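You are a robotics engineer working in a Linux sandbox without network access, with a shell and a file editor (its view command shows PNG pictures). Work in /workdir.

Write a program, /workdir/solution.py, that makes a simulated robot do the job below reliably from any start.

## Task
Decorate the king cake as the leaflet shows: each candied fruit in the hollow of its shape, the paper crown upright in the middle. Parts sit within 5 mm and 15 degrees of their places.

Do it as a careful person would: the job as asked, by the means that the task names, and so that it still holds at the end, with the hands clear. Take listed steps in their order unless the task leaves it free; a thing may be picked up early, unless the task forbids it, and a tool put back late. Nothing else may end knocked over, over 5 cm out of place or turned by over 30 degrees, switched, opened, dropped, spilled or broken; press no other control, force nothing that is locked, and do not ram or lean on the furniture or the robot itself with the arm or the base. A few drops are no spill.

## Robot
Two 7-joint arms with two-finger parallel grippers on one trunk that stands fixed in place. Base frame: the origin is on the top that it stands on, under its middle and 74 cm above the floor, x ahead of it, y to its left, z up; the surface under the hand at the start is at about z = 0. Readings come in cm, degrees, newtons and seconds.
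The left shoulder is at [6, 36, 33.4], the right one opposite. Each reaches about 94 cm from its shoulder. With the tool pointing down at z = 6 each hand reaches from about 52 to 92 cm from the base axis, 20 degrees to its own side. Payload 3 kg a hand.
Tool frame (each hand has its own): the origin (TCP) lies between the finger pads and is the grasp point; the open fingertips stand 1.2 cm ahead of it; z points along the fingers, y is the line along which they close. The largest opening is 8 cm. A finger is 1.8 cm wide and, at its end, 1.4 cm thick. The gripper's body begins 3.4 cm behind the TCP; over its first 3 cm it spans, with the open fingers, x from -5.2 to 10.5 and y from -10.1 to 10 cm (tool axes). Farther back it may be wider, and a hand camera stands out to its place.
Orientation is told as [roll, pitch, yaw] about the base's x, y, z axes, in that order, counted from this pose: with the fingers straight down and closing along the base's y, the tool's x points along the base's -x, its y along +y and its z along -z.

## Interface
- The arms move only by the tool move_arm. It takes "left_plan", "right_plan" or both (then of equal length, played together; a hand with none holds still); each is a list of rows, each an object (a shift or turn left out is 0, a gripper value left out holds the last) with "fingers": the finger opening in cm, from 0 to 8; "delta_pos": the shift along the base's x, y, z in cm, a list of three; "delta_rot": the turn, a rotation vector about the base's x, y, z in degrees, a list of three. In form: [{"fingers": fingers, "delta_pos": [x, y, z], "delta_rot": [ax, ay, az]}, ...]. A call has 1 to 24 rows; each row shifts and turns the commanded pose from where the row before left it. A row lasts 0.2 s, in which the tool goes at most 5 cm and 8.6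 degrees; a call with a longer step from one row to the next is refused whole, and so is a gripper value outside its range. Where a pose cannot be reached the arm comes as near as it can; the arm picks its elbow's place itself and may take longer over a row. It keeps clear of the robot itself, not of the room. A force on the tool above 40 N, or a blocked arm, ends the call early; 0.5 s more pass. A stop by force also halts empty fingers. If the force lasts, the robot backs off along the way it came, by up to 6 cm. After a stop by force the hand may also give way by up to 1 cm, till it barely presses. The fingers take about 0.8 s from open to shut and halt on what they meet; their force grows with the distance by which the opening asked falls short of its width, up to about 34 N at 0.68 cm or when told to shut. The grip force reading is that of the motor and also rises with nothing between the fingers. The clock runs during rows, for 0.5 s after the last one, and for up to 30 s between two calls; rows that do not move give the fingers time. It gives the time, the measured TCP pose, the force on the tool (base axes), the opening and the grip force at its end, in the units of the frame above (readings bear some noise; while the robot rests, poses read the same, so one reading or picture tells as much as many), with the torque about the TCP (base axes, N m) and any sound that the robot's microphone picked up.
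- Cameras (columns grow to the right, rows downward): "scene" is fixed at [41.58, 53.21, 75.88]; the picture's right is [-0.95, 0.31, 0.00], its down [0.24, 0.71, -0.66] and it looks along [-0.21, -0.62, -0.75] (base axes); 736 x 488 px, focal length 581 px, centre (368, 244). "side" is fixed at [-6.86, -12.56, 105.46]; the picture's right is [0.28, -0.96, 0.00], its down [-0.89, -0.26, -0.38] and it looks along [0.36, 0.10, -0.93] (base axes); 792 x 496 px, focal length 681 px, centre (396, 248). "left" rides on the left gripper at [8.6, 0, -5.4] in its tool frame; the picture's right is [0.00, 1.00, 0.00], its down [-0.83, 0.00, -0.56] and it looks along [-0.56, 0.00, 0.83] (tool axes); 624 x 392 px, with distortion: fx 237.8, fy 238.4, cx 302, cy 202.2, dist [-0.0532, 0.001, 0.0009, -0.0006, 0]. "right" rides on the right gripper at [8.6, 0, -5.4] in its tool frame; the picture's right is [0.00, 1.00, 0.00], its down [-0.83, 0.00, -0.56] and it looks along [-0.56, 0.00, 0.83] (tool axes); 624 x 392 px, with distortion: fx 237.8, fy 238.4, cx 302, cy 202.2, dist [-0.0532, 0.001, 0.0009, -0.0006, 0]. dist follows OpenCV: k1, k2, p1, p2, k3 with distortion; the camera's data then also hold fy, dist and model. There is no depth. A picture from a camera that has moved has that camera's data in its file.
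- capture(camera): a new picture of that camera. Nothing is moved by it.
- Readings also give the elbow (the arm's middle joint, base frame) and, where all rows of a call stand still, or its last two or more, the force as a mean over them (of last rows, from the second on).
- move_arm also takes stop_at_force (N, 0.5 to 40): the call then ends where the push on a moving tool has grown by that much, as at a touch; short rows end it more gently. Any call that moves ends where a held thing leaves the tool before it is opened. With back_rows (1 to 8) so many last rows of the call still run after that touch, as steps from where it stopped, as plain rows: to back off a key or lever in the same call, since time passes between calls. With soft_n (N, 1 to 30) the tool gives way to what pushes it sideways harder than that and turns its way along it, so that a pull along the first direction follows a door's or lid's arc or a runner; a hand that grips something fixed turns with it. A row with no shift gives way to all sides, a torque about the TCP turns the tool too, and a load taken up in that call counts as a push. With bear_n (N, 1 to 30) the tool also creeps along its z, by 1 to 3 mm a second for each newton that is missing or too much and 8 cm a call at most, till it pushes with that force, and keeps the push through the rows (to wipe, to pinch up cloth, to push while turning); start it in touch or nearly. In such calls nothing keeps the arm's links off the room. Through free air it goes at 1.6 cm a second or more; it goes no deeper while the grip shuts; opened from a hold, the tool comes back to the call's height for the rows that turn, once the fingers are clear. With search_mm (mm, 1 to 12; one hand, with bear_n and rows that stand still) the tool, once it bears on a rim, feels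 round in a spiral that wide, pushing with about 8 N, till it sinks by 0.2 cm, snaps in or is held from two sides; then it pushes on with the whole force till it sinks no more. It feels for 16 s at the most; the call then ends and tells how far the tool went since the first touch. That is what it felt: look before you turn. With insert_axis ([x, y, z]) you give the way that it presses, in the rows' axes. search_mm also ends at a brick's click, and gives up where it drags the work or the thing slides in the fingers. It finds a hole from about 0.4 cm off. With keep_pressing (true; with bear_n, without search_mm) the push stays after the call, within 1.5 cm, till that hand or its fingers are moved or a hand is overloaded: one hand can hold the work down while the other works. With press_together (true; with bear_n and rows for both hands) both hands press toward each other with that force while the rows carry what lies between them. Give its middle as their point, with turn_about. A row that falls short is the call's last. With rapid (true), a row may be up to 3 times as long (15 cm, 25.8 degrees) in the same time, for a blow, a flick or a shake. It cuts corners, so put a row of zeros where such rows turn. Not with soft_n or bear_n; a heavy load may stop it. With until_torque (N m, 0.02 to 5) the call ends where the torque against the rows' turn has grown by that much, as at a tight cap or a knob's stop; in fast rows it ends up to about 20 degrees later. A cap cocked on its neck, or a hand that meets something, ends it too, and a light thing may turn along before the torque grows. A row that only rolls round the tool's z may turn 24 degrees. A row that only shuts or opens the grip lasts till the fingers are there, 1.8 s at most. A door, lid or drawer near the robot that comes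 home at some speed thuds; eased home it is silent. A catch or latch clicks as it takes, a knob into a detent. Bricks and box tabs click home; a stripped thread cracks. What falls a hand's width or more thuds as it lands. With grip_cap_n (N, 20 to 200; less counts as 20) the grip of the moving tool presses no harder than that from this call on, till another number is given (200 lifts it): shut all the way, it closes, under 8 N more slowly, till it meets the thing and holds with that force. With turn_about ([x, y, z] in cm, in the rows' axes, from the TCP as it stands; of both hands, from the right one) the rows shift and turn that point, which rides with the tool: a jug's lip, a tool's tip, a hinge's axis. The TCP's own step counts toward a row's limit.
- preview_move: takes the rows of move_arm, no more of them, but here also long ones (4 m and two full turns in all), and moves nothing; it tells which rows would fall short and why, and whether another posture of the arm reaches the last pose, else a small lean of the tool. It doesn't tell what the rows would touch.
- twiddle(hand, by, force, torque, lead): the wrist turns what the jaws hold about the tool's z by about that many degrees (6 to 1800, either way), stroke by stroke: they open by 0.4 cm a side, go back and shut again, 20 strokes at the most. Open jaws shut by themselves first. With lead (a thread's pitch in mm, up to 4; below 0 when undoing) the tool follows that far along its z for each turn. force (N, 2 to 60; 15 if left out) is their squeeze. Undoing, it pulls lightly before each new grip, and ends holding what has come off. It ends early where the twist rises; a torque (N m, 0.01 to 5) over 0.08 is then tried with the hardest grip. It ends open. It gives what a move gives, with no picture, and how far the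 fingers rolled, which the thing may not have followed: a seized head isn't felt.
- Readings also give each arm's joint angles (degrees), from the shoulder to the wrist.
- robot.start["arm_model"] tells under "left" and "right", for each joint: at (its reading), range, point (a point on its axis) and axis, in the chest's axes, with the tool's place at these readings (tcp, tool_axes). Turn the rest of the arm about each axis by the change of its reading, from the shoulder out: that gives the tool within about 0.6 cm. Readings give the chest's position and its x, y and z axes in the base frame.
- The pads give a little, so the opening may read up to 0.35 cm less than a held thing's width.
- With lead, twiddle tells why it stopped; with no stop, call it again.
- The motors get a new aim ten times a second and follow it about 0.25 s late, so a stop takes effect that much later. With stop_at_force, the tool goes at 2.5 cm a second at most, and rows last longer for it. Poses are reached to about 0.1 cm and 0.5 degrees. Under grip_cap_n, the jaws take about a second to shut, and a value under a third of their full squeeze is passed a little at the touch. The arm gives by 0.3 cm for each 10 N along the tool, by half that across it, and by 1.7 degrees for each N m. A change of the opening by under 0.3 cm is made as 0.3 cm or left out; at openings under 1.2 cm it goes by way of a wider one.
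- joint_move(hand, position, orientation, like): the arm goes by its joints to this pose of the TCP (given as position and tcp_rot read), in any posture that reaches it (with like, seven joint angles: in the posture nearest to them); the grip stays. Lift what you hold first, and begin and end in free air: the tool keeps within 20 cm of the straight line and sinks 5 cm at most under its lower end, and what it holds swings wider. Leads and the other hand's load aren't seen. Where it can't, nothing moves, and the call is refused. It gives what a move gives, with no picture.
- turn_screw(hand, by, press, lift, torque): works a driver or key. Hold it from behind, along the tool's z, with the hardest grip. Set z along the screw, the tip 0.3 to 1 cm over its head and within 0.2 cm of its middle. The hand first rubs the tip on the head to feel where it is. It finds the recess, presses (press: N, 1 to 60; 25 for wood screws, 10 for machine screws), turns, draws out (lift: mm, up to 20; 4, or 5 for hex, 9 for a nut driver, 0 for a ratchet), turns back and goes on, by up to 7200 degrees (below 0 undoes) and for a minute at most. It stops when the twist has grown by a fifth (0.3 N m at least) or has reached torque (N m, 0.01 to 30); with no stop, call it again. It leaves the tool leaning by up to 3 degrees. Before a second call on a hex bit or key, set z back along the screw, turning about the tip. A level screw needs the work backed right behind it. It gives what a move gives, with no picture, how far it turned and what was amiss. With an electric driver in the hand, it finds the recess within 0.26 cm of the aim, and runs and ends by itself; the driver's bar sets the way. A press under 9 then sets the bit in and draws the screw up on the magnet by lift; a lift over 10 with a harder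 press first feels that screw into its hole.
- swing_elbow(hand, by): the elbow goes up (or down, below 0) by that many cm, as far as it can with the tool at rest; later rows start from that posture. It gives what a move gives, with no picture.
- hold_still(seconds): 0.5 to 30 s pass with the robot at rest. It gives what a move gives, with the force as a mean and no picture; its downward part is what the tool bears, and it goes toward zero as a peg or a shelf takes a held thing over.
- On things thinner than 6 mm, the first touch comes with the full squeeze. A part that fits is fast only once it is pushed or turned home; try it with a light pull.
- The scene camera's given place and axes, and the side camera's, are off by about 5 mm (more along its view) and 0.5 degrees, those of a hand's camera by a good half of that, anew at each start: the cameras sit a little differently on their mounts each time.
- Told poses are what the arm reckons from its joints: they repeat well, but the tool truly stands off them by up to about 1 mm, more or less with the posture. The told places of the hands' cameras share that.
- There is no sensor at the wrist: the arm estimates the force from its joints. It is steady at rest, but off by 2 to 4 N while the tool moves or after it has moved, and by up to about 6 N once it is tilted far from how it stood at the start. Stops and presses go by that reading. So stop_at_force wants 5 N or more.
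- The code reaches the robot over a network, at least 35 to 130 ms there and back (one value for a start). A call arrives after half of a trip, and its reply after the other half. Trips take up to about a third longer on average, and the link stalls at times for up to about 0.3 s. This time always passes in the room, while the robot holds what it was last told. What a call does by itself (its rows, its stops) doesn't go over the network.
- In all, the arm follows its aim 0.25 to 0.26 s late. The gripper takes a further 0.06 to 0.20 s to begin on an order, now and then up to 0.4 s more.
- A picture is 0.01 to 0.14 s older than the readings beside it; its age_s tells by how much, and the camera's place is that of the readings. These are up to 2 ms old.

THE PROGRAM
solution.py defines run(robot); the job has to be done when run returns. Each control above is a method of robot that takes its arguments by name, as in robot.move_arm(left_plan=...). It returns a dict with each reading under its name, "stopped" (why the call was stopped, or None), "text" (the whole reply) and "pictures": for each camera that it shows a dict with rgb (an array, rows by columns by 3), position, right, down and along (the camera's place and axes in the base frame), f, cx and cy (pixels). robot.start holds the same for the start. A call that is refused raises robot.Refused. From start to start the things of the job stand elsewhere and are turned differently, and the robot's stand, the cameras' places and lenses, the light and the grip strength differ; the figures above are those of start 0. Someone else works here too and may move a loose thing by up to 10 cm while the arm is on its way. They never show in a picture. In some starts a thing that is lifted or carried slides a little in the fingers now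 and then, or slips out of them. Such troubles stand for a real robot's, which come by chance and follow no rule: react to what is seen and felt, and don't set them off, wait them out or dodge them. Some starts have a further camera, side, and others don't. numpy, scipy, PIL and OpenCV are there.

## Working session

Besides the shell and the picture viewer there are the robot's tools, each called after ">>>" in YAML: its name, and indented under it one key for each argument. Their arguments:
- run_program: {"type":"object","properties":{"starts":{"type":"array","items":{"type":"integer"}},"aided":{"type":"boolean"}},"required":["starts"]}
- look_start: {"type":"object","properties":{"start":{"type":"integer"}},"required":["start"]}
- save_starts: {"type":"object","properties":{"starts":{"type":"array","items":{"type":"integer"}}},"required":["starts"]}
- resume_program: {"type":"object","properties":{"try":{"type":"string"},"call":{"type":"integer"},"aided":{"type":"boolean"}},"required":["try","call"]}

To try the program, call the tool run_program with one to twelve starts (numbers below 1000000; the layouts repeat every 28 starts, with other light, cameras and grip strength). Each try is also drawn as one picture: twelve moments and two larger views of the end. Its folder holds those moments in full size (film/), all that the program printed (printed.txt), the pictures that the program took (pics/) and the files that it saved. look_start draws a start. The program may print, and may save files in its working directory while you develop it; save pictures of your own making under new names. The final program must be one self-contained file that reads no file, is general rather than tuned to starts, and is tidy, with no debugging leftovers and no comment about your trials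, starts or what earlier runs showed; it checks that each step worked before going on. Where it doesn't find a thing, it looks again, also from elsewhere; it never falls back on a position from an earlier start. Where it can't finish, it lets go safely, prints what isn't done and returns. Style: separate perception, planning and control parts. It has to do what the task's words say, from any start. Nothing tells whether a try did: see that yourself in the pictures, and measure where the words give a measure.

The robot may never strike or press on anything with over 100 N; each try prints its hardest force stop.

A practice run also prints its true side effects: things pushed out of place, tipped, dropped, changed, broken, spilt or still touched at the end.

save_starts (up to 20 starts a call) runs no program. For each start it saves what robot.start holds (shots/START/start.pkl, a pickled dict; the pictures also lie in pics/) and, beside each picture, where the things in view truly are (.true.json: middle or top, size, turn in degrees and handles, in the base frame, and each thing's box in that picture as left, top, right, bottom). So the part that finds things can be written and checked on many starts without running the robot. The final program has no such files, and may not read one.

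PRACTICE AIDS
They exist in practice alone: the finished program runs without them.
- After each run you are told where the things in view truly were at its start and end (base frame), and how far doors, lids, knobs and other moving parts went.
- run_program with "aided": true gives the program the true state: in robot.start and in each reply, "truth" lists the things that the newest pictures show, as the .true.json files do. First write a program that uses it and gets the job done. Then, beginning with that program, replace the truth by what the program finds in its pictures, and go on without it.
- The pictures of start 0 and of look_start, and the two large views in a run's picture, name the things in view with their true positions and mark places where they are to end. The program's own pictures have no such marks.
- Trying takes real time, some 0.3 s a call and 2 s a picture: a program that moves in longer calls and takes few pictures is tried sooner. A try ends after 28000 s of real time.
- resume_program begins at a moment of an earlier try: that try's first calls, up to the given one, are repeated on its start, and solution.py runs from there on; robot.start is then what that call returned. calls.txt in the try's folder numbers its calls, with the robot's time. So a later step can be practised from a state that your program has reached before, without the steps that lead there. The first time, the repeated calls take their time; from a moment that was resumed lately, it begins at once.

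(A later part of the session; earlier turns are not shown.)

View /workdir/dev/t.png

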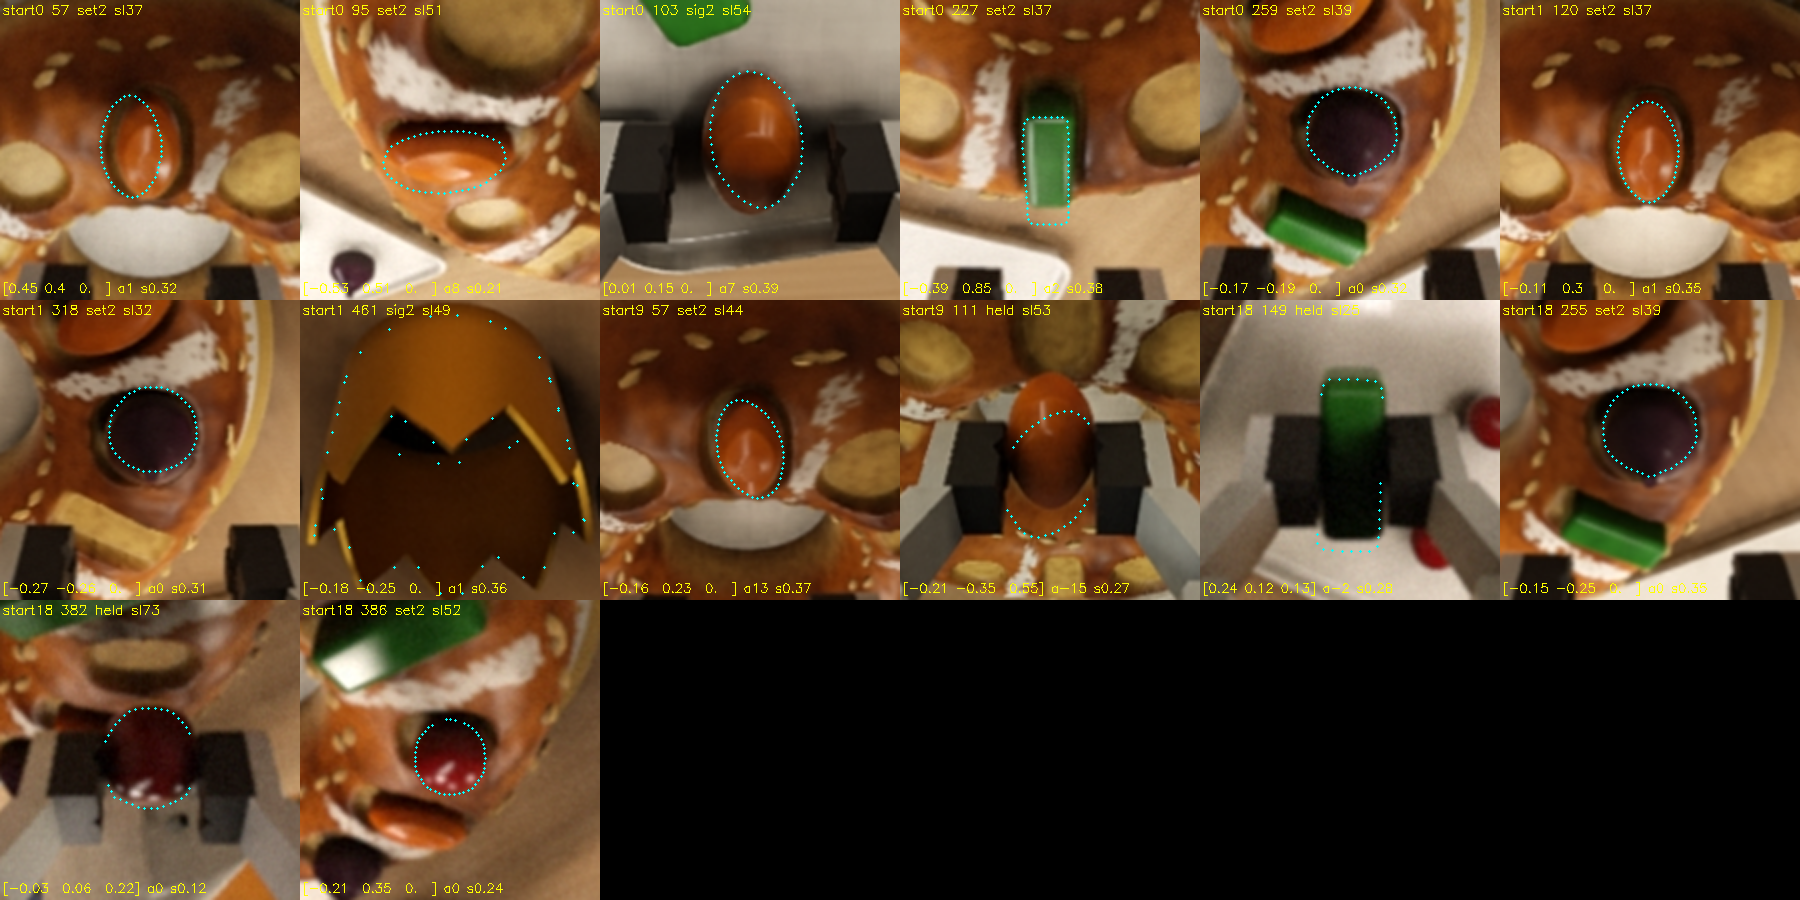

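```bash
cd /workdir && wc -l src/*.py dev/*.py && cat src/a_common.py
```

```text
   262 src/a_common.py
   478 src/b_perception.py
   559 src/c_planning.py
    89 src/d_control.py
   219 src/e_job.py
    21 dev/cam.py
    37 dev/cases.py
    13 dev/data.py
    21 dev/dbg1.py
    22 dev/feas.py
   113 dev/hooks.py
    28 dev/kin.py
     6 dev/lib.py
     9 dev/mont.py
    34 dev/replay.py
    32 dev/replay2.py
    50 dev/shape.py
    68 dev/shape2.py
    10 dev/showlog.py
    11 dev/summ.py
     9 dev/tile.py
    17 dev/top.py
    24 dev/truth.py
    30 dev/xp.py
  2162 total
"""Decorate the king cake: twelve candied fruits into their hollows, then the paper crown.

Parts: the things of the job, perception, planning, control, and the job that joins them.
Lengths are in cm, forces in N, angles in radians unless a name says degrees.
"""
import itertools
from dataclasses import dataclass, field, replace

import cv2
import numpy as np
from scipy import ndimage
from scipy.optimize import least_squares, linear_sum_assignment
from scipy.sparse.csgraph import dijkstra
from scipy.spatial.transform import Rotation

# ======================================================================================
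# The things of the job
# ======================================================================================

HANDS = ("left", "right")
UP = np.array([0.0, 0.0, 1.0])
TOOL_DOWN = np.diag([-1.0, 1.0, -1.0])
FINGERTIP = 1.2           # how far the fingertips stand ahead of the TCP
FINGER_HALF_WIDTH = 0.9


def turn_z(angle):
    return Rotation.from_euler("z", angle).as_matrix()


def turn_y(angle):
    return Rotation.from_euler("y", angle).as_matrix()


def turn_x(angle):
    return Rotation.from_euler("x", angle).as_matrix()


def turns_between(rot_from, rot_to):
    """Rotation vectors that lead from one orientation to another."""
    return Rotation.from_matrix(rot_to @ np.swapaxes(rot_from, -1, -2)).as_rotvec()


def heading(angle):
    """The level unit vectors at the given angles."""
    angle = np.asarray(angle, float)
    return np.stack([np.cos(angle), np.sin(angle), np.zeros_like(angle)], -1)


def wrap(angle, period=2 * np.pi):
    return (angle + period / 2) % period - period / 2


def other_hand(hand):
    return HANDS[1 - HANDS.index(hand)]


def tool_pose(reply, hand):
    """The TCP and the tool's orientation, as a reply of the robot tells them."""
    turn = Rotation.from_euler("xyz", reply[f"{hand}_tcp_rot"], degrees=True)
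    return np.array(reply[f"{hand}_position"], float), turn.as_matrix() @ TOOL_DOWN


def oval(length, width, squareness=2.0, count=32):
    """Points round a level oval; it is an ellipse at a squareness of 2."""
    circle = heading(np.linspace(0, 2 * np.pi, count, endpoint=False))
    return circle / np.linalg.norm(circle, squareness, axis=1, keepdims=True) * [length / 2, width / 2, 0]


def layered(length, width, layers, squareness=2.0):
    """Points on a stack of ovals, each given as (height, share of the full size)."""
    return np.vstack([oval(length, width, squareness) * share + z * UP for z, share in layers])


def bevelled_bar(length, width, height, bevel):
    half = np.array([length, width, height]) / 2
    corners = np.array(list(itertools.product((-1, 1), repeat=3)))
    faces = [corners * (half - bevel * (1 - axis)) for axis in np.eye(3)]
    return np.vstack(faces) + height / 2 * UP


def crown_wall(radii, band, height):
    """The flat pieces of a crown's wall, two to each spike."""
    corners = [[heading(i * np.pi / CROWN_SPIKES) * radius + z * UP for radius in radii for z in (0, top)]
               for i, top in enumerate([band, height] * CROWN_SPIKES)]
    return tuple(np.array(corners[i - 1] + corners[i]) for i in range(len(corners)))


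@dataclass(frozen=True)
class Colour:
    """Ranges of hue (degrees, red at 0), saturation and brightness."""
    hue: tuple
    saturation: tuple
    brightness: tuple = (-10, 300)

    def match(self, rgb):
        """From 0 to 1, how well each pixel of a picture fits."""
        hue, saturation, brightness = cv2.split(cv2.cvtColor(np.maximum(rgb, 0), cv2.COLOR_RGB2HSV))
        fit = 1.0
        for value, (low, high), soft in ((wrap(hue, 360), self.hue, 6), (saturation, self.saturation, 0.12),
                                         (brightness, self.brightness, 20)):
            fit = fit * np.clip(np.minimum(value - low, high - value) / soft + 0.5, 0, 1)
        return fit


@dataclass(frozen=True, eq=False)
class Kind:
    """A kind of part. Its frame lies in the middle of its foot, x along its length."""
    name: str
    length: float
    width: float
    height: float
    grip_level: float      # height of the fingertips over its foot while it is held
    colour: Colour
    pieces: tuple          # sets of points whose hulls make up its shape
    hollow: tuple = ()     # length, width and squareness of its hollow in the cake
    period: float = 0.0    # the least turn after which it looks the same; 0 if it always does

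    @property
    def is_round(self):
        return self.length == self.width


CROWN_SPIKES = 8
ORANGE = Kind("orange", 3.7, 2.0, 1.5, 0.4, Colour((11, 39), (0.62, 2)),
              (layered(3.64, 1.92, [(0, 0.66), (0.25, 0.97), (0.55, 1), (0.9, 0.94), (1.25, 0.73), (1.5, 0.33)], 1.8),),
              (4.75, 2.5, 2.1), np.pi)
STRIP = Kind("pumpkin strip", 3.7, 1.4, 1.4, 0.5, Colour((65, 140), (0.28, 2)),
             (bevelled_bar(3.57, 1.35, 1.36, 0.16),), (4.83, 1.9, 4.6), np.pi)
FIG = Kind("fig", 2.8, 2.8, 2.8, 0.45, Colour((-50, 9), (0.18, 0.66), (-10, 170)),
           (layered(2.74, 2.74, [(0, 0.51), (0.3, 0.92), (0.7, 1), (1.1, 0.99), (1.5, 0.8), (2.8, 0.04)]),),
           (3.3, 3.3, 2.3))
CHERRY = Kind("cherry", 2.1, 2.1, 1.9, 0.45, Colour((-12, 10), (0.6, 2)),
              (layered(1.97, 1.97, [(0, 0.6), (0.25, 0.82), (0.6, 0.99), (0.95, 1), (1.3, 0.97), (1.65, 0.76),
                                    (1.87, 0.22)]),), (2.6, 2.6, 2.4))
CROWN = Kind("paper crown", 5.6, 5.6, 4.0, 2.7, Colour((17, 52), (0.68, 2)),
             crown_wall((2.68, 2.8), 2.93, 4.12), period=2 * np.pi / CROWN_SPIKES)

LEAFLET_STEPS = (ORANGE, STRIP, FIG, CHERRY, CROWN)
HOLLOW_KINDS = (STRIP, FIG, ORANGE, CHERRY) * 3     # anticlockwise, evenly spaced
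HOLLOW_RING = 8.2
HOLLOW_FLOOR = 4.8
HOLLOW_RIM = 5.16
CAKE_TOP = 5.6
CAKE_HALF_WIDTH = 4.2
PLATE_RADIUS = 13.6
PLATE_TOP = 0.4
DISH_SIZE = (21.0, 16.0)
DISH_FLOOR = 0.4
DISH_RIM = 1.2
LEAFLET_WIDTH = 42.0
LEAFLET_HEIGHT = 26.5
LEAFLET_LEAN = np.radians(26.5)
LEAFLET_DEPTH = 19.5
CLUTTER_FRONT = 16.0    # x from which on other things may stand
PLACE_TOLERANCE = 0.4
TURN_TOLERANCE = np.radians(11)


@dataclass(eq=False)
class Part:
    """A fruit or the crown, or a seat where one is to go."""
    kind: Kind
    foot: np.ndarray
    rot: np.ndarray
    doubt: float = np.inf    # how far off its measured place may be

    @property
    def yaw(self):
        return np.arctan2(self.rot[1, 0], self.rot[0, 0])

    @property
    def middle(self):
        return self.foot + self.rot[:, 2] * self.kind.height / 2

    def pieces(self):
        return [self.foot + piece @ self.rot.T for piece in self.kind.pieces]

    def points(self):
        return np.vstack(self.pieces())

    def misfit(self, other):
        """How far it lies from the other's place, and how far it is turned or tilted from it."""
        turn = 0.0 if self.kind.is_round else abs(wrap(self.yaw - other.yaw, np.pi))
        tilt = np.arccos(np.clip(self.rot[:, 2] @ other.rot[:, 2], -1, 1))
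        return np.linalg.norm(self.middle - other.middle), max(turn, tilt)

    def sits_in(self, seat):
        shift, turn = self.misfit(seat)
        return self.kind is seat.kind and shift < PLACE_TOLERANCE and turn < TURN_TOLERANCE


@dataclass(eq=False)
class Flat:
    """The level pose of something that stands on the table."""
    xy: np.ndarray
    yaw: float

    def to_base(self, local):
        return np.asarray(local, float) @ turn_z(self.yaw).T + np.append(self.xy, 0)

    def to_local(self, points):
        return (np.asarray(points, float) - np.append(self.xy, 0)) @ turn_z(self.yaw)


def cake_seats(cake):
    """The twelve seats of the fruits and, last, that of the crown."""
    angles = np.arange(len(HOLLOW_KINDS)) * 2 * np.pi / len(HOLLOW_KINDS)
    seats = [Part(kind, cake.to_base(heading(a) * HOLLOW_RING + HOLLOW_FLOOR * UP), turn_z(cake.yaw + a))
             for kind, a in zip(HOLLOW_KINDS, angles)]
    return seats + [Part(CROWN, cake.to_base(PLATE_TOP * UP), turn_z(cake.yaw))]


@dataclass
class Scene:
    """What is known of the table and of all that stands on it."""
    cake: Flat = None
    seats: list = field(default_factory=list)
    dishes: list = field(default_factory=list)
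    parts: list = field(default_factory=list)
    leaflets: list = field(default_factory=list)  # the middle of each one's front edge; x leads behind it
    far_edge: float = np.inf                      # x of the wall ahead
    right_edge: float = -np.inf                   # y of the wall on the right
    left_edge: float = np.inf                     # y from which on other things stand on the table

    def put_cake(self, cake):
        """Takes a new pose of the cake; its seats and what lies on it go along."""
        if self.cake is None:
            self.seats = cake_seats(cake)
        else:
            for part in self.seats + [part for part in self.parts if self.is_on_cake(part.foot)]:
                part.foot = cake.to_base(self.cake.to_local(part.foot))
                part.rot = turn_z(cake.yaw - self.cake.yaw) @ part.rot
        self.cake = cake

    def is_on_cake(self, point):
        return np.linalg.norm(point[:2] - self.cake.xy) < HOLLOW_RING + CAKE_HALF_WIDTH

    def is_on_table(self, point):
        return -5 < point[0] < self.far_edge and self.right_edge < point[1] < self.left_edge

    def dish_under(self, point):
        return next((dish for dish in self.dishes
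                     if np.all(np.abs(dish.to_local(point)[:2]) < np.array(DISH_SIZE) / 2)), None)

    def level_under(self, point):
        """The height at which a part would rest there."""
        from_middle = np.linalg.norm(point[:2] - self.cake.xy)
        if abs(from_middle - HOLLOW_RING) < CAKE_HALF_WIDTH - 1:
            in_hollow = any(np.linalg.norm(seat.foot[:2] - point[:2]) < 0.8 for seat in self.seats)
            return HOLLOW_FLOOR if in_hollow else CAKE_TOP
        if from_middle < PLATE_RADIUS:
            return PLATE_TOP
        return DISH_FLOOR if self.dish_under(point) else 0.0

    def empty_seats(self, kind):
        return [seat for seat in self.seats
                if seat.kind is kind and not any(part.sits_in(seat) for part in self.parts)]

    def loose_parts(self, kind):
        return [part for part in self.parts
                if part.kind is kind and not any(part.sits_in(seat) for seat in self.seats)]
```

```bash
cd /workdir && cat src/b_perception.py
```

```text
# ======================================================================================
# Perception
# ======================================================================================

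WOOD = Colour((22, 38), (0.32, 0.68), (25, 300))
WHITE = Colour((-200, 200), (-1, 0.28), (70, 300))
CRUMB = Colour((33, 58), (0.28, 0.85))
CRUST = Colour((6, 32), (0.56, 2))
DARK_LEVEL = 12.0       # added to pixel values so that their logarithms stay calm in the dark
MOUNT_SPREAD = np.array([0.3, 0.3, 0.4, 0.006, 0.006, 0.006])
TABLE_SPAN = ((-10, 90), (-130, 100))
LEVEL_WAYS = np.eye(3)[:2]
COARSE_BLUR, FINE_BLUR = 1.6, 0.8
CLEAR_OUTLINE, FAINT_OUTLINE = 0.33, 0.2


class View:
    """A picture with its camera's pose and lens. The correction of the pose is shared and may change."""

    def __init__(self, picture, camera, correction):
        self.camera, self.correction = camera, correction
        self.told_position = np.array(picture["position"], float)
        self.told_axes = np.column_stack([picture["right"], picture["down"], picture["along"]])
        self.focal = np.array([picture["f"], picture.get("fy", picture["f"])])
        self.centre = np.array([picture["cx"], picture["cy"]])
        self.distortion = np.array(picture.get("dist", np.zeros(5)), float)
        self.logs = {0: np.log(np.float32(picture["rgb"]) + DARK_LEVEL)}
        self.clear = np.pad(np.ones(np.array(picture["rgb"].shape[:2]) - 6, np.uint8), 3)

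    @property
    def position(self):
        return self.told_position + self.told_axes @ self.correction[:3]

    @property
    def axes(self):
        return self.told_axes @ Rotation.from_rotvec(self.correction[3:]).as_matrix()

    def project(self, points):
        local = (points - self.position) @ self.axes
        flat = local[..., :2] / np.maximum(local[..., 2:], 0.4 * np.linalg.norm(local, axis=-1, keepdims=True))
        k1, k2, p1, p2, k3 = self.distortion
        square = np.sum(flat ** 2, -1, keepdims=True).clip(None, 4)
        bent = flat * (1 + square * (k1 + square * (k2 + square * k3)) + 2 * flat @ [[p2], [p1]]) + square * [p2, p1]
        return np.where(local[..., 2:] > 0, self.centre + self.focal * bent, -1e3)

    def point_at(self, pixel, level):
        """Where the pixel's ray meets a height."""
        flat = cv2.undistortPoints(((pixel - self.centre) / self.focal).reshape(1, 1, 2), np.eye(3), self.distortion)
        ray = self.axes @ np.append(flat, 1)
        return self.position + ray * (level - self.position[2]) / min(ray[2], -1e-3)

    def scale_at(self, point):
        """Pixels to the cm."""
        return self.focal[0] / max((point - self.position) @ self.axes[:, 2], 1.0)

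    def slant_at(self, point):
        ray = self.position - point
        return np.arccos(ray[2] / np.linalg.norm(ray))

    def blurred(self, blur):
        if blur not in self.logs:
            self.logs[blur] = cv2.GaussianBlur(self.logs[0], (0, 0), blur)
        return self.logs[blur]

    def sample(self, pixels, blur=0.8):
        """Logarithms of the colours at a table of pixels."""
        return cv2.remap(self.blurred(blur), np.float32(pixels), None, cv2.INTER_LINEAR)

    def shows(self, pixels):
        return mask_at(self.clear, pixels)

    def mask_of(self, bodies, margin=0):
        """The pixels that convex bodies cover, each given by points."""
        mask = np.zeros_like(self.clear)
        for body in bodies:
            pixels = self.project(body)
            pixels = pixels[pixels[:, 0] != -1e3]
            if len(pixels):
                cv2.fillConvexPoly(mask, cv2.convexHull(np.int32(np.round(pixels * 16))), 1, shift=4)
        return cv2.dilate(mask, np.ones((2 * margin + 1,) * 2, np.uint8))


def colours(logs):
    return np.exp(logs) - np.float32(DARK_LEVEL)


def mask_at(mask, pixels):
    column, row = np.moveaxis(np.clip(np.round(pixels), 0, np.array(mask.shape[::-1]) - 1).astype(int), -1, 0)
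    return mask[row, column] > 0


def finger_bodies(opening):
    """The pad and the shank of each finger, in the tool frame."""
    def section(z, inner, outer, half_width):
        return [(x, opening / 2 + y, z) for x in (-half_width, half_width) for y in (inner, outer)]
    pad = section(FINGERTIP, 0, 1.4, FINGER_HALF_WIDTH) + section(-0.7, 0, 1.5, FINGER_HALF_WIDTH)
    shank = section(-0.4, 0.7, 1.6, FINGER_HALF_WIDTH) + section(-3.4, 1.3, 3.4, 1.2)
    return [np.array(body) * [1, side, 1] for body in (pad, shank) for side in (-1, 1)]


# ---- patterns of colour, seen from above -------------------------------------------------

def grid(xs, ys, level=0.0):
    return np.stack(np.meshgrid(xs, ys, [level], indexing="ij"), -1)[:, :, 0]


def from_above(views, points, colour):
    """How well each point of a grid has the colour, as a mean over the views that show it."""
    total, count = 0.0, 0
    for view in views:
        pixels = view.project(points)
        shown = view.shows(pixels)
        total, count = total + shown * colour.match(colours(view.sample(pixels))), count + shown
    return np.float32(total / np.maximum(count, 1))


@dataclass(frozen=True)
class Pattern:
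    """How a flat thing looks: regions(points in its frame) gives each colour's share of the points."""
    regions: callable
    level: float
    radius: float

    def scores(self, views, xs, ys, yaws):
        """How well it fits at each yaw and place, from -1 to 1."""
        step = xs[1] - xs[0]
        pad = int(self.radius / step) + 1
        around = grid(*[np.arange(-pad, pad + 1) * step] * 2)
        points = grid(*[axis[0] + np.arange(-pad, len(axis) + pad) * step for axis in (xs, ys)], self.level)
        evidence, scores = {}, np.zeros((len(yaws), len(xs), len(ys)))
        for score, yaw in zip(scores, yaws):
            regions = {colour: share / share.sum() for colour, share in self.regions(around @ turn_z(yaw)).items()}
            for colour, share in regions.items():
                if colour not in evidence:
                    evidence[colour] = from_above(views, points, colour)
                kernel = share - (sum(regions.values()) - share) / (len(regions) - 1)
                score += cv2.filter2D(evidence[colour], -1, kernel)[pad:-pad, pad:-pad] / len(regions)
        return scores

    def find(self, views, span, yaws, step, apart_from=()):
        """Its best pose within a span of x and y, not on the given flats, and the score there."""
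        for _ in range(2):
            xs, ys = (np.arange(low, high + step, step) for low, high in span)
            scores = self.scores(views, xs, ys, yaws)
            for flat in apart_from:
                scores[:, np.linalg.norm(grid(xs, ys)[..., :2] - flat.xy, axis=2) < self.radius] = -1
            turn, row, column = np.unravel_index(scores.argmax(), scores.shape)
            best = Flat(np.array([xs[row], ys[column]]), yaws[turn])
            span, step = best.xy[:, None] + [-1.5 * step, 1.5 * step], step / 3
            yaws = best.yaw + np.linspace(-0.75, 0.75, 7) * (yaws[1] - yaws[0])
        return best, scores.max()


def ramp(depth):
    """The share of a grid's cell that lies within an edge, at that depth from it."""
    return np.clip(depth / 0.4 + 0.5, 0, 1)


def dish_regions(points):
    over = np.abs(points[..., :2]) - np.array(DISH_SIZE) / 2 + 2
    outside = np.linalg.norm(np.maximum(over, 0), axis=-1) + np.minimum(over.max(-1), 0) - 2
    return {WHITE: ramp(-outside) * ramp(outside + 2.5), WOOD: ramp(outside) * ramp(2 - outside)}


def leaflet_regions(points):
    behind, within = points[..., 0], LEAFLET_WIDTH / 2 - np.abs(points[..., 1])
    sheet = ramp(behind) * ramp(within)
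    near = ramp(behind + 2) * ramp(1.5 - behind) * ramp(within + 4)
    return {WHITE: sheet * near, WOOD: (1 - sheet) * near}


def cake_regions(points):
    hollows = 0
    for seat in cake_seats(Flat(np.zeros(2), 0.0))[:-1]:
        length, width, squareness = seat.kind.hollow
        local = ((points - seat.foot) @ seat.rot)[..., :2] / [length / 2, width / 2]
        hollows = hollows + ramp((1 - np.linalg.norm(local, squareness, axis=-1)) * width / 2)
    ring = ramp(CAKE_HALF_WIDTH - 0.8 - np.abs(np.linalg.norm(points, axis=-1) - HOLLOW_RING))
    return {CRUMB: hollows, CRUST: ring * (1 - hollows)}


DISH_PATTERN = Pattern(dish_regions, DISH_RIM - 0.2, 15.5)
LEAFLET_PATTERN = Pattern(leaflet_regions, 0.0, LEAFLET_WIDTH / 2 + 5)
CAKE_PATTERN = Pattern(cake_regions, HOLLOW_RIM, HOLLOW_RING + CAKE_HALF_WIDTH)


# ---- outlines ----------------------------------------------------------------------------

@dataclass
class Outline:
    """Points of a thing that lie on its outline in a view, with the outward normals in the picture."""
    view: View
    colour: Colour
    points: np.ndarray
    normals: np.ndarray
    share: float    # how much of the whole outline they stand for

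    @classmethod
    def of(cls, view, pieces, colour, count=48):
        """The outline of a body of convex pieces, as far as the picture shows it."""
        points, normals = [], []
        for piece in pieces:
            pixels = view.project(piece)
            loop = cv2.convexHull(np.float32(pixels), returnPoints=False)[:, 0]
            loop = np.append(loop, loop[0])
            sides = np.diff(pixels[loop], axis=0)
            run = np.append(0, np.cumsum(np.linalg.norm(sides, axis=1) + 1e-6))
            stations = np.linspace(0, run[-1], 2 * max(count // len(pieces), 10) + 1)[1::2]
            points.append(np.column_stack([np.interp(stations, run, axis) for axis in piece[loop].T]))
            normals.append((sides[:, ::-1] * [1, -1] / np.diff(run)[:, None])[np.searchsorted(run, stations) - 1])
        points, normals = np.vstack(points), np.vstack(normals)
        whole = cls(view, colour, points, normals, 1.0)
        if len(pieces) > 1:
            whole = replace(whole.only(~mask_at(view.mask_of(pieces), view.project(points) + 2 * normals)), share=1.0)
        return whole.only(view.shows(view.project(whole.points) + whole.normals))

    def only(self, keep):
        return replace(self, points=self.points[keep], normals=self.normals[keep],
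                       share=self.share * keep.sum() / max(len(keep), 1))

    def scores(self, shifts, blur):
        """For each shift, how clearly an edge with the thing's colour on its inner side runs along it."""
        if len(self.points) < 4:
            return np.zeros(len(shifts))
        pixels, step = self.view.project(self.points + shifts[:, None]), 1.3 * blur * self.normals
        deep, inner, outer, far = (self.view.sample(pixels + times * step, blur) for times in (-2, -1, 1, 2))
        jump = inner - outer
        contrast = np.linalg.norm(jump - 0.5 * jump.mean(-1, keepdims=True), axis=-1)
        belongs = self.colour.match(colours(deep)) * (1 - 0.5 * self.colour.match(colours(far)))
        return np.mean(belongs * contrast / (contrast + 0.25), axis=1)

    def best_shift(self, directions, reach, blur, stiffness=0.0):
        """The shift within reach along two directions that fits best, and its score."""
        steps = np.linspace(-reach, reach, 2 * int(reach * self.view.scale_at(self.points.mean(0)) / blur + 1.5) + 1)
        shifts = grid(steps, steps).reshape(-1, 3)[:, :2] @ directions
        scores = self.scores(shifts, blur)
        best = np.argmax(scores - stiffness * np.sum(shifts ** 2, 1))
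        return shifts[best], scores[best]


def hollow_rim(seat):
    rim = oval(*seat.kind.hollow)
    return seat.foot + (rim + (HOLLOW_RIM - HOLLOW_FLOOR - 0.04 * rim[:, :1] ** 2) * UP) @ seat.rot.T


def cake_hull(cake):
    outer = 2 * (HOLLOW_RING + CAKE_HALF_WIDTH)
    return cake.to_base(layered(outer, outer, [(0, 1), (3.5, 1), (5, 0.9), (CAKE_TOP, 0.75)]))


def leaflet_hull(leaflet):
    top = LEAFLET_HEIGHT * np.array([np.tan(LEAFLET_LEAN), 0, 1])
    return leaflet.to_base([share * top + [0, y, 0] for share in np.linspace(0, 1, 6)
                            for y in np.linspace(-0.52, 0.52, 9) * LEAFLET_WIDTH])


# ---- the scene ---------------------------------------------------------------------------

class Perception:
    """Keeps the scene up to date from pictures."""

    def __init__(self, scene, start):
        self.scene = scene
        self.corrections = {camera: np.zeros(6) for camera in start["pictures"]}
        self.sightings = []     # view, point in the cake's frame and pixel, for the hand cameras' calibration

    def view(self, picture, camera, reply):
        view = View(picture, camera, self.corrections[camera])
        if camera in HANDS:
            position, rot = tool_pose(reply, camera)
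            fingers = [position + body @ rot.T for body in finger_bodies(reply[f"{camera}_opening"])]
            view.clear[view.mask_of(fingers) > 0] = 0
            view.clear[int(0.945 * len(view.clear)):] = 0
        return view

    # ---- the table ----

    def find_edges(self, views):
        """The table reaches as far as its top has been seen."""
        xs, ys = (np.arange(low, high, 1.0) for low, high in TABLE_SPAN)
        wood = from_above(views, grid(xs, ys), WOOD) > 0.7
        labels, count = ndimage.label(ndimage.binary_opening(wood, np.ones((4, 4))))
        rows, columns = np.nonzero((labels > 0) & (np.bincount(labels.ravel())[labels] > 150))
        if not count or not len(rows):
            return
        self.scene.far_edge, self.scene.right_edge = xs[rows.max()], ys[columns.min()]
        if self.scene.dishes:
            beside = max(dish.to_base(oval(*DISH_SIZE, 8))[:, 1].max() for dish in self.scene.dishes)
            lane = (xs > CLUTTER_FRONT + 2) & (xs < self.scene.cake.xy[0] + PLATE_RADIUS - 2)
            taken = ndimage.binary_opening(~wood[lane] & (ys > beside + 1), np.ones((3, 3))).any(0)
            self.scene.left_edge = ys[taken].min(initial=ys[-1]) - 1

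    def find_leaflet(self, views):
        x, y = self.scene.cake.xy
        leaflet, score = LEAFLET_PATTERN.find(views, ((x + 5, x + 35), (y - 25, y + 25)),
                                              np.radians(np.arange(-30, 31, 3)), 0.6)
        if score > 0.35:
            self.scene.leaflets = [leaflet]
        return score > 0.35

    def find_dishes(self, views):
        x, y = self.scene.cake.xy
        self.scene.dishes = []
        while len(self.scene.dishes) < 2:
            dish, score = DISH_PATTERN.find(views, ((x - 22, x + 22), (y - 50, y + 50)),
                                            np.radians(np.arange(0, 180, 6)), 0.6, self.scene.dishes)
            if score < 0.5:
                break
            self.scene.dishes.append(dish)

    # ---- the cake ----

    def find_cake(self, views, near=None):
        """Looks for the ring of hollows, all over the table or near a place."""
        span, yaws = TABLE_SPAN, np.radians(np.arange(-60, 60, 4))
        if near:
            span, yaws = near.xy[:, None] + [-13, 13], near.yaw + yaws / (2 if self.landmark_parts() else 1)
        cake, score = CAKE_PATTERN.find(views, span, yaws, 0.4 if near else 0.6)
        if score > 0.2:
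            self.scene.put_cake(cake)
        return score > 0.2

    def landmark_parts(self):
        return [part for part in self.scene.parts if self.scene.is_on_cake(part.foot)]

    def sight_cake(self, view, reach):
        """The empty hollows and the fruits that are in plain view: where each is expected, its shift, its score."""
        fruits = [part for part in self.landmark_parts() if part.kind is not CROWN]
        marks = [(part.middle, self.outline_of(view, part)) for part in fruits]
        marks += [(hollow_rim(seat).mean(0), Outline.of(view, [hollow_rim(seat)], CRUMB))
                  for seat in self.scene.seats[:-1] if all(part.misfit(seat)[0] > 2.5 for part in fruits)]
        found = []
        for point, outline in marks:
            if outline.share > 0.7 and view.slant_at(point) < np.radians(55):
                shift, _ = outline.best_shift(LEVEL_WAYS, reach, COARSE_BLUR)
                more, score = replace(outline, points=outline.points + shift).best_shift(LEVEL_WAYS, 0.2, FINE_BLUR)
                found.append((point, shift + more, score))
        return found

    def fit_cake(self, view, calibrate):
        """Refines the cake's pose. To calibrate, it fits the hand cameras' mounts too, to all such views."""
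        cake = self.scene.cake
        fresh = [(view, cake.to_local(point), view.project(point + shift))
                 for point, shift, score in self.sight_cake(view, 1.0) if score > FAINT_OUTLINE]
        if len(fresh) < 6:
            return False
        self.sightings = self.sightings + [fresh] if calibrate else []
        groups = [(group[0][0], np.array([s[1] for s in group]), np.array([s[2] for s in group]))
                  for group in self.sightings or [fresh]]
        mounts = [self.corrections[hand] for hand in HANDS if calibrate]

        def misses(values):
            for mount, correction in zip(mounts, values[3:].reshape(-1, 6)):
                mount[:] = correction * MOUNT_SPREAD
            pose = Flat(values[:2], values[2])
            return np.concatenate([(seen.project(pose.to_base(points)) - pixels).ravel()
                                   for seen, points, pixels in groups] + [values[3:]])

        first = np.concatenate([cake.xy, [cake.yaw], *(mount / MOUNT_SPREAD for mount in mounts)])
        best = least_squares(misses, first, loss="soft_l1").x
        self.scene.put_cake(Flat(best[:2], best[2]))
        return np.median(np.abs(misses(best))) < 1.5

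    def cake_has_moved(self, view):
        marks = self.sight_cake(view, 0.6)
        steady = [score > FAINT_OUTLINE and np.linalg.norm(shift) < 0.35 for _, shift, score in marks]
        return len(marks) >= 3 and np.mean(steady) < 0.3

    # ---- the parts ----

    def outline_of(self, view, part):
        """The part's outline without what the cake hides of it."""
        outline = Outline.of(view, part.pieces(), part.kind.colour, 96 if part.kind is CROWN else 48)
        rays, hidden = view.position - outline.points, np.zeros(len(outline.points), bool)
        for level, half_width in ((HOLLOW_RIM, CAKE_HALF_WIDTH - 1.2), (3.2, CAKE_HALF_WIDTH)):
            way = rays * np.maximum(level - outline.points[:, 2:], 0) / rays[:, 2:]
            from_middle = np.linalg.norm((outline.points + way)[:, :2] - self.scene.cake.xy, axis=1)
            hidden |= (np.linalg.norm(way[:, :2], axis=1) > 0.4) & (np.abs(from_middle - HOLLOW_RING) < half_width)
        return outline.only(~hidden)

    def fit_part(self, view, part, reach, turn, ways=LEVEL_WAYS, stiffness=0.0):
        """The part, shifted and turned to where its outline fits best, and the score there."""
        coarse_turns = np.linspace(-1, 1, 2 * int(turn / 0.2 + 0.5) + 1) * min(turn, part.kind.period / 2)
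        stages = ((reach, COARSE_BLUR, coarse_turns, stiffness),
                  (0.2, FINE_BLUR, np.linspace(-0.12, 0.12, 7), stiffness))
        for reach, blur, turns, stiffness in stages:
            tries = []
            for angle in turns if part.kind.period and len(turns) > 1 else [0.0]:
                turned = replace(part, rot=part.rot @ turn_z(angle))
                outline = self.outline_of(view, turned)
                if outline.share > 0.25:
                    shift, score = outline.best_shift(ways, reach, blur, stiffness)
                    tries.append((replace(turned, foot=turned.foot + shift), score))
            if not tries:
                return part, 0.0
            part, score = max(tries, key=lambda fit: fit[1])
        return part, score

    @staticmethod
    def doubt(view, part):
        return 0.03 + 0.004 * np.linalg.norm(view.position - part.middle) / np.cos(view.slant_at(part.middle)) ** 2

    def measure(self, view, part, reach=0.8, turn=0.4):
        """Fits the part near where it is known to be and blends the result in. False if it is not there."""
        seen, score = self.fit_part(view, part, reach, turn)
        if score < FAINT_OUTLINE or self.colour_share(view, seen) < 0.3:
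            return False
        old, new = min(part.doubt, 10) + 0.05, self.doubt(view, seen)
        weight = 1.0 if seen.misfit(part)[0] > 2 * (old + new) else old ** 2 / (old ** 2 + new ** 2)
        part.foot = part.foot + weight * (seen.foot - part.foot)
        part.rot = Rotation.from_rotvec(weight * turns_between(part.rot, seen.rot)).as_matrix() @ part.rot
        part.doubt = new * np.sqrt(weight)
        return True

    @staticmethod
    def colour_share(view, part):
        """How much of the part's place in the picture has its colour or is too dark to tell."""
        rgb = colours(view.blurred(FINE_BLUR)[view.mask_of(part.pieces()) & view.clear > 0])[None]
        if not rgb.size:
            return 1.0
        return np.maximum(part.kind.colour.match(rgb), rgb.max(-1) < 18).mean()

    def is_in_sight(self, view, part):
        return (np.linalg.norm(view.position - part.middle) < 50 and view.slant_at(part.middle) < np.radians(58)
                and self.outline_of(view, part).share > 0.65)

    def spot_parts(self, view, but=None):
        """Measures the loose parts in sight anew, forgets those that are gone and adds new ones."""
        parts = self.scene.parts
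        missed = [part for part in parts if part is not but and not self.scene.is_on_cake(part.foot)
                  and self.is_in_sight(view, part) and not self.measure(view, part, 0.6, 0.2)]
        covered = [cake_hull(self.scene.cake), *map(leaflet_hull, self.scene.leaflets)]
        free = view.clear & ~view.mask_of(covered + [part.points() for part in parts if part not in missed], 3)
        fresh = [part for kind in LEAFLET_STEPS for part in self.new_parts(view, kind, free)]
        for part in missed:
            if self.colour_share(view, part) < 0.2 or any(
                    other.kind is part.kind and other.misfit(part)[0] < part.kind.length for other in fresh):
                parts.remove(part)
        parts += fresh

    def new_parts(self, view, kind, free):
        """Parts of the kind among the blobs of its colour in the free pixels."""
        mask = np.uint8(kind.colour.match(colours(view.blurred(FINE_BLUR))) > 0.5) & free
        mask = cv2.morphologyEx(mask, cv2.MORPH_CLOSE, np.ones((5, 5) if kind is CROWN else (3, 3), np.uint8))
        found = []
        for blob in cv2.findContours(mask, cv2.RETR_EXTERNAL, cv2.CHAIN_APPROX_SIMPLE)[0]:
            moments = cv2.moments(cv2.convexHull(blob))
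            if moments["m00"] < 25:
                continue
            guess = self.part_at(view, kind, np.array([moments["m10"], moments["m01"]]) / moments["m00"])
            size = cv2.contourArea(cv2.convexHull(np.float32(view.project(guess.points()))))
            if not (0.3 < moments["m00"] / size < 2.5 and self.scene.is_on_table(guess.foot)
                    and self.is_in_sight(view, guess)):
                continue
            part, score = self.fit_part(view, guess, 0.3 * kind.length, np.pi / 2)
            rivals = [other for other in self.scene.parts + found if other.kind is not kind]
            if (score > CLEAR_OUTLINE and self.colour_share(view, part) > 0.45
                    and all(other.misfit(part)[0] > 1.2 for other in rivals + found)):
                found.append(replace(part, doubt=self.doubt(view, part)))
        return found

    def part_at(self, view, kind, pixel):
        level = 0.0
        for _ in range(2):
            middle = view.point_at(pixel, level + kind.height / 2)
            level = self.scene.level_under(middle)
        return Part(kind, middle - kind.height / 2 * UP, np.eye(3))

    def measure_held(self, view, pose, load):
        """The held part's pose in the tool frame, or None if it is not between the fingers."""
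        position, rot = pose
        expected = Part(load.kind, position + rot @ load.foot, rot @ load.rot)
        part, score = self.fit_part(view, expected, 0.7, 0.4, rot.T[[0, 2]], stiffness=0.2)
        if score < FAINT_OUTLINE:
            return None
        return Part(load.kind, rot.T @ (part.foot - position), rot.T @ part.rot)
```

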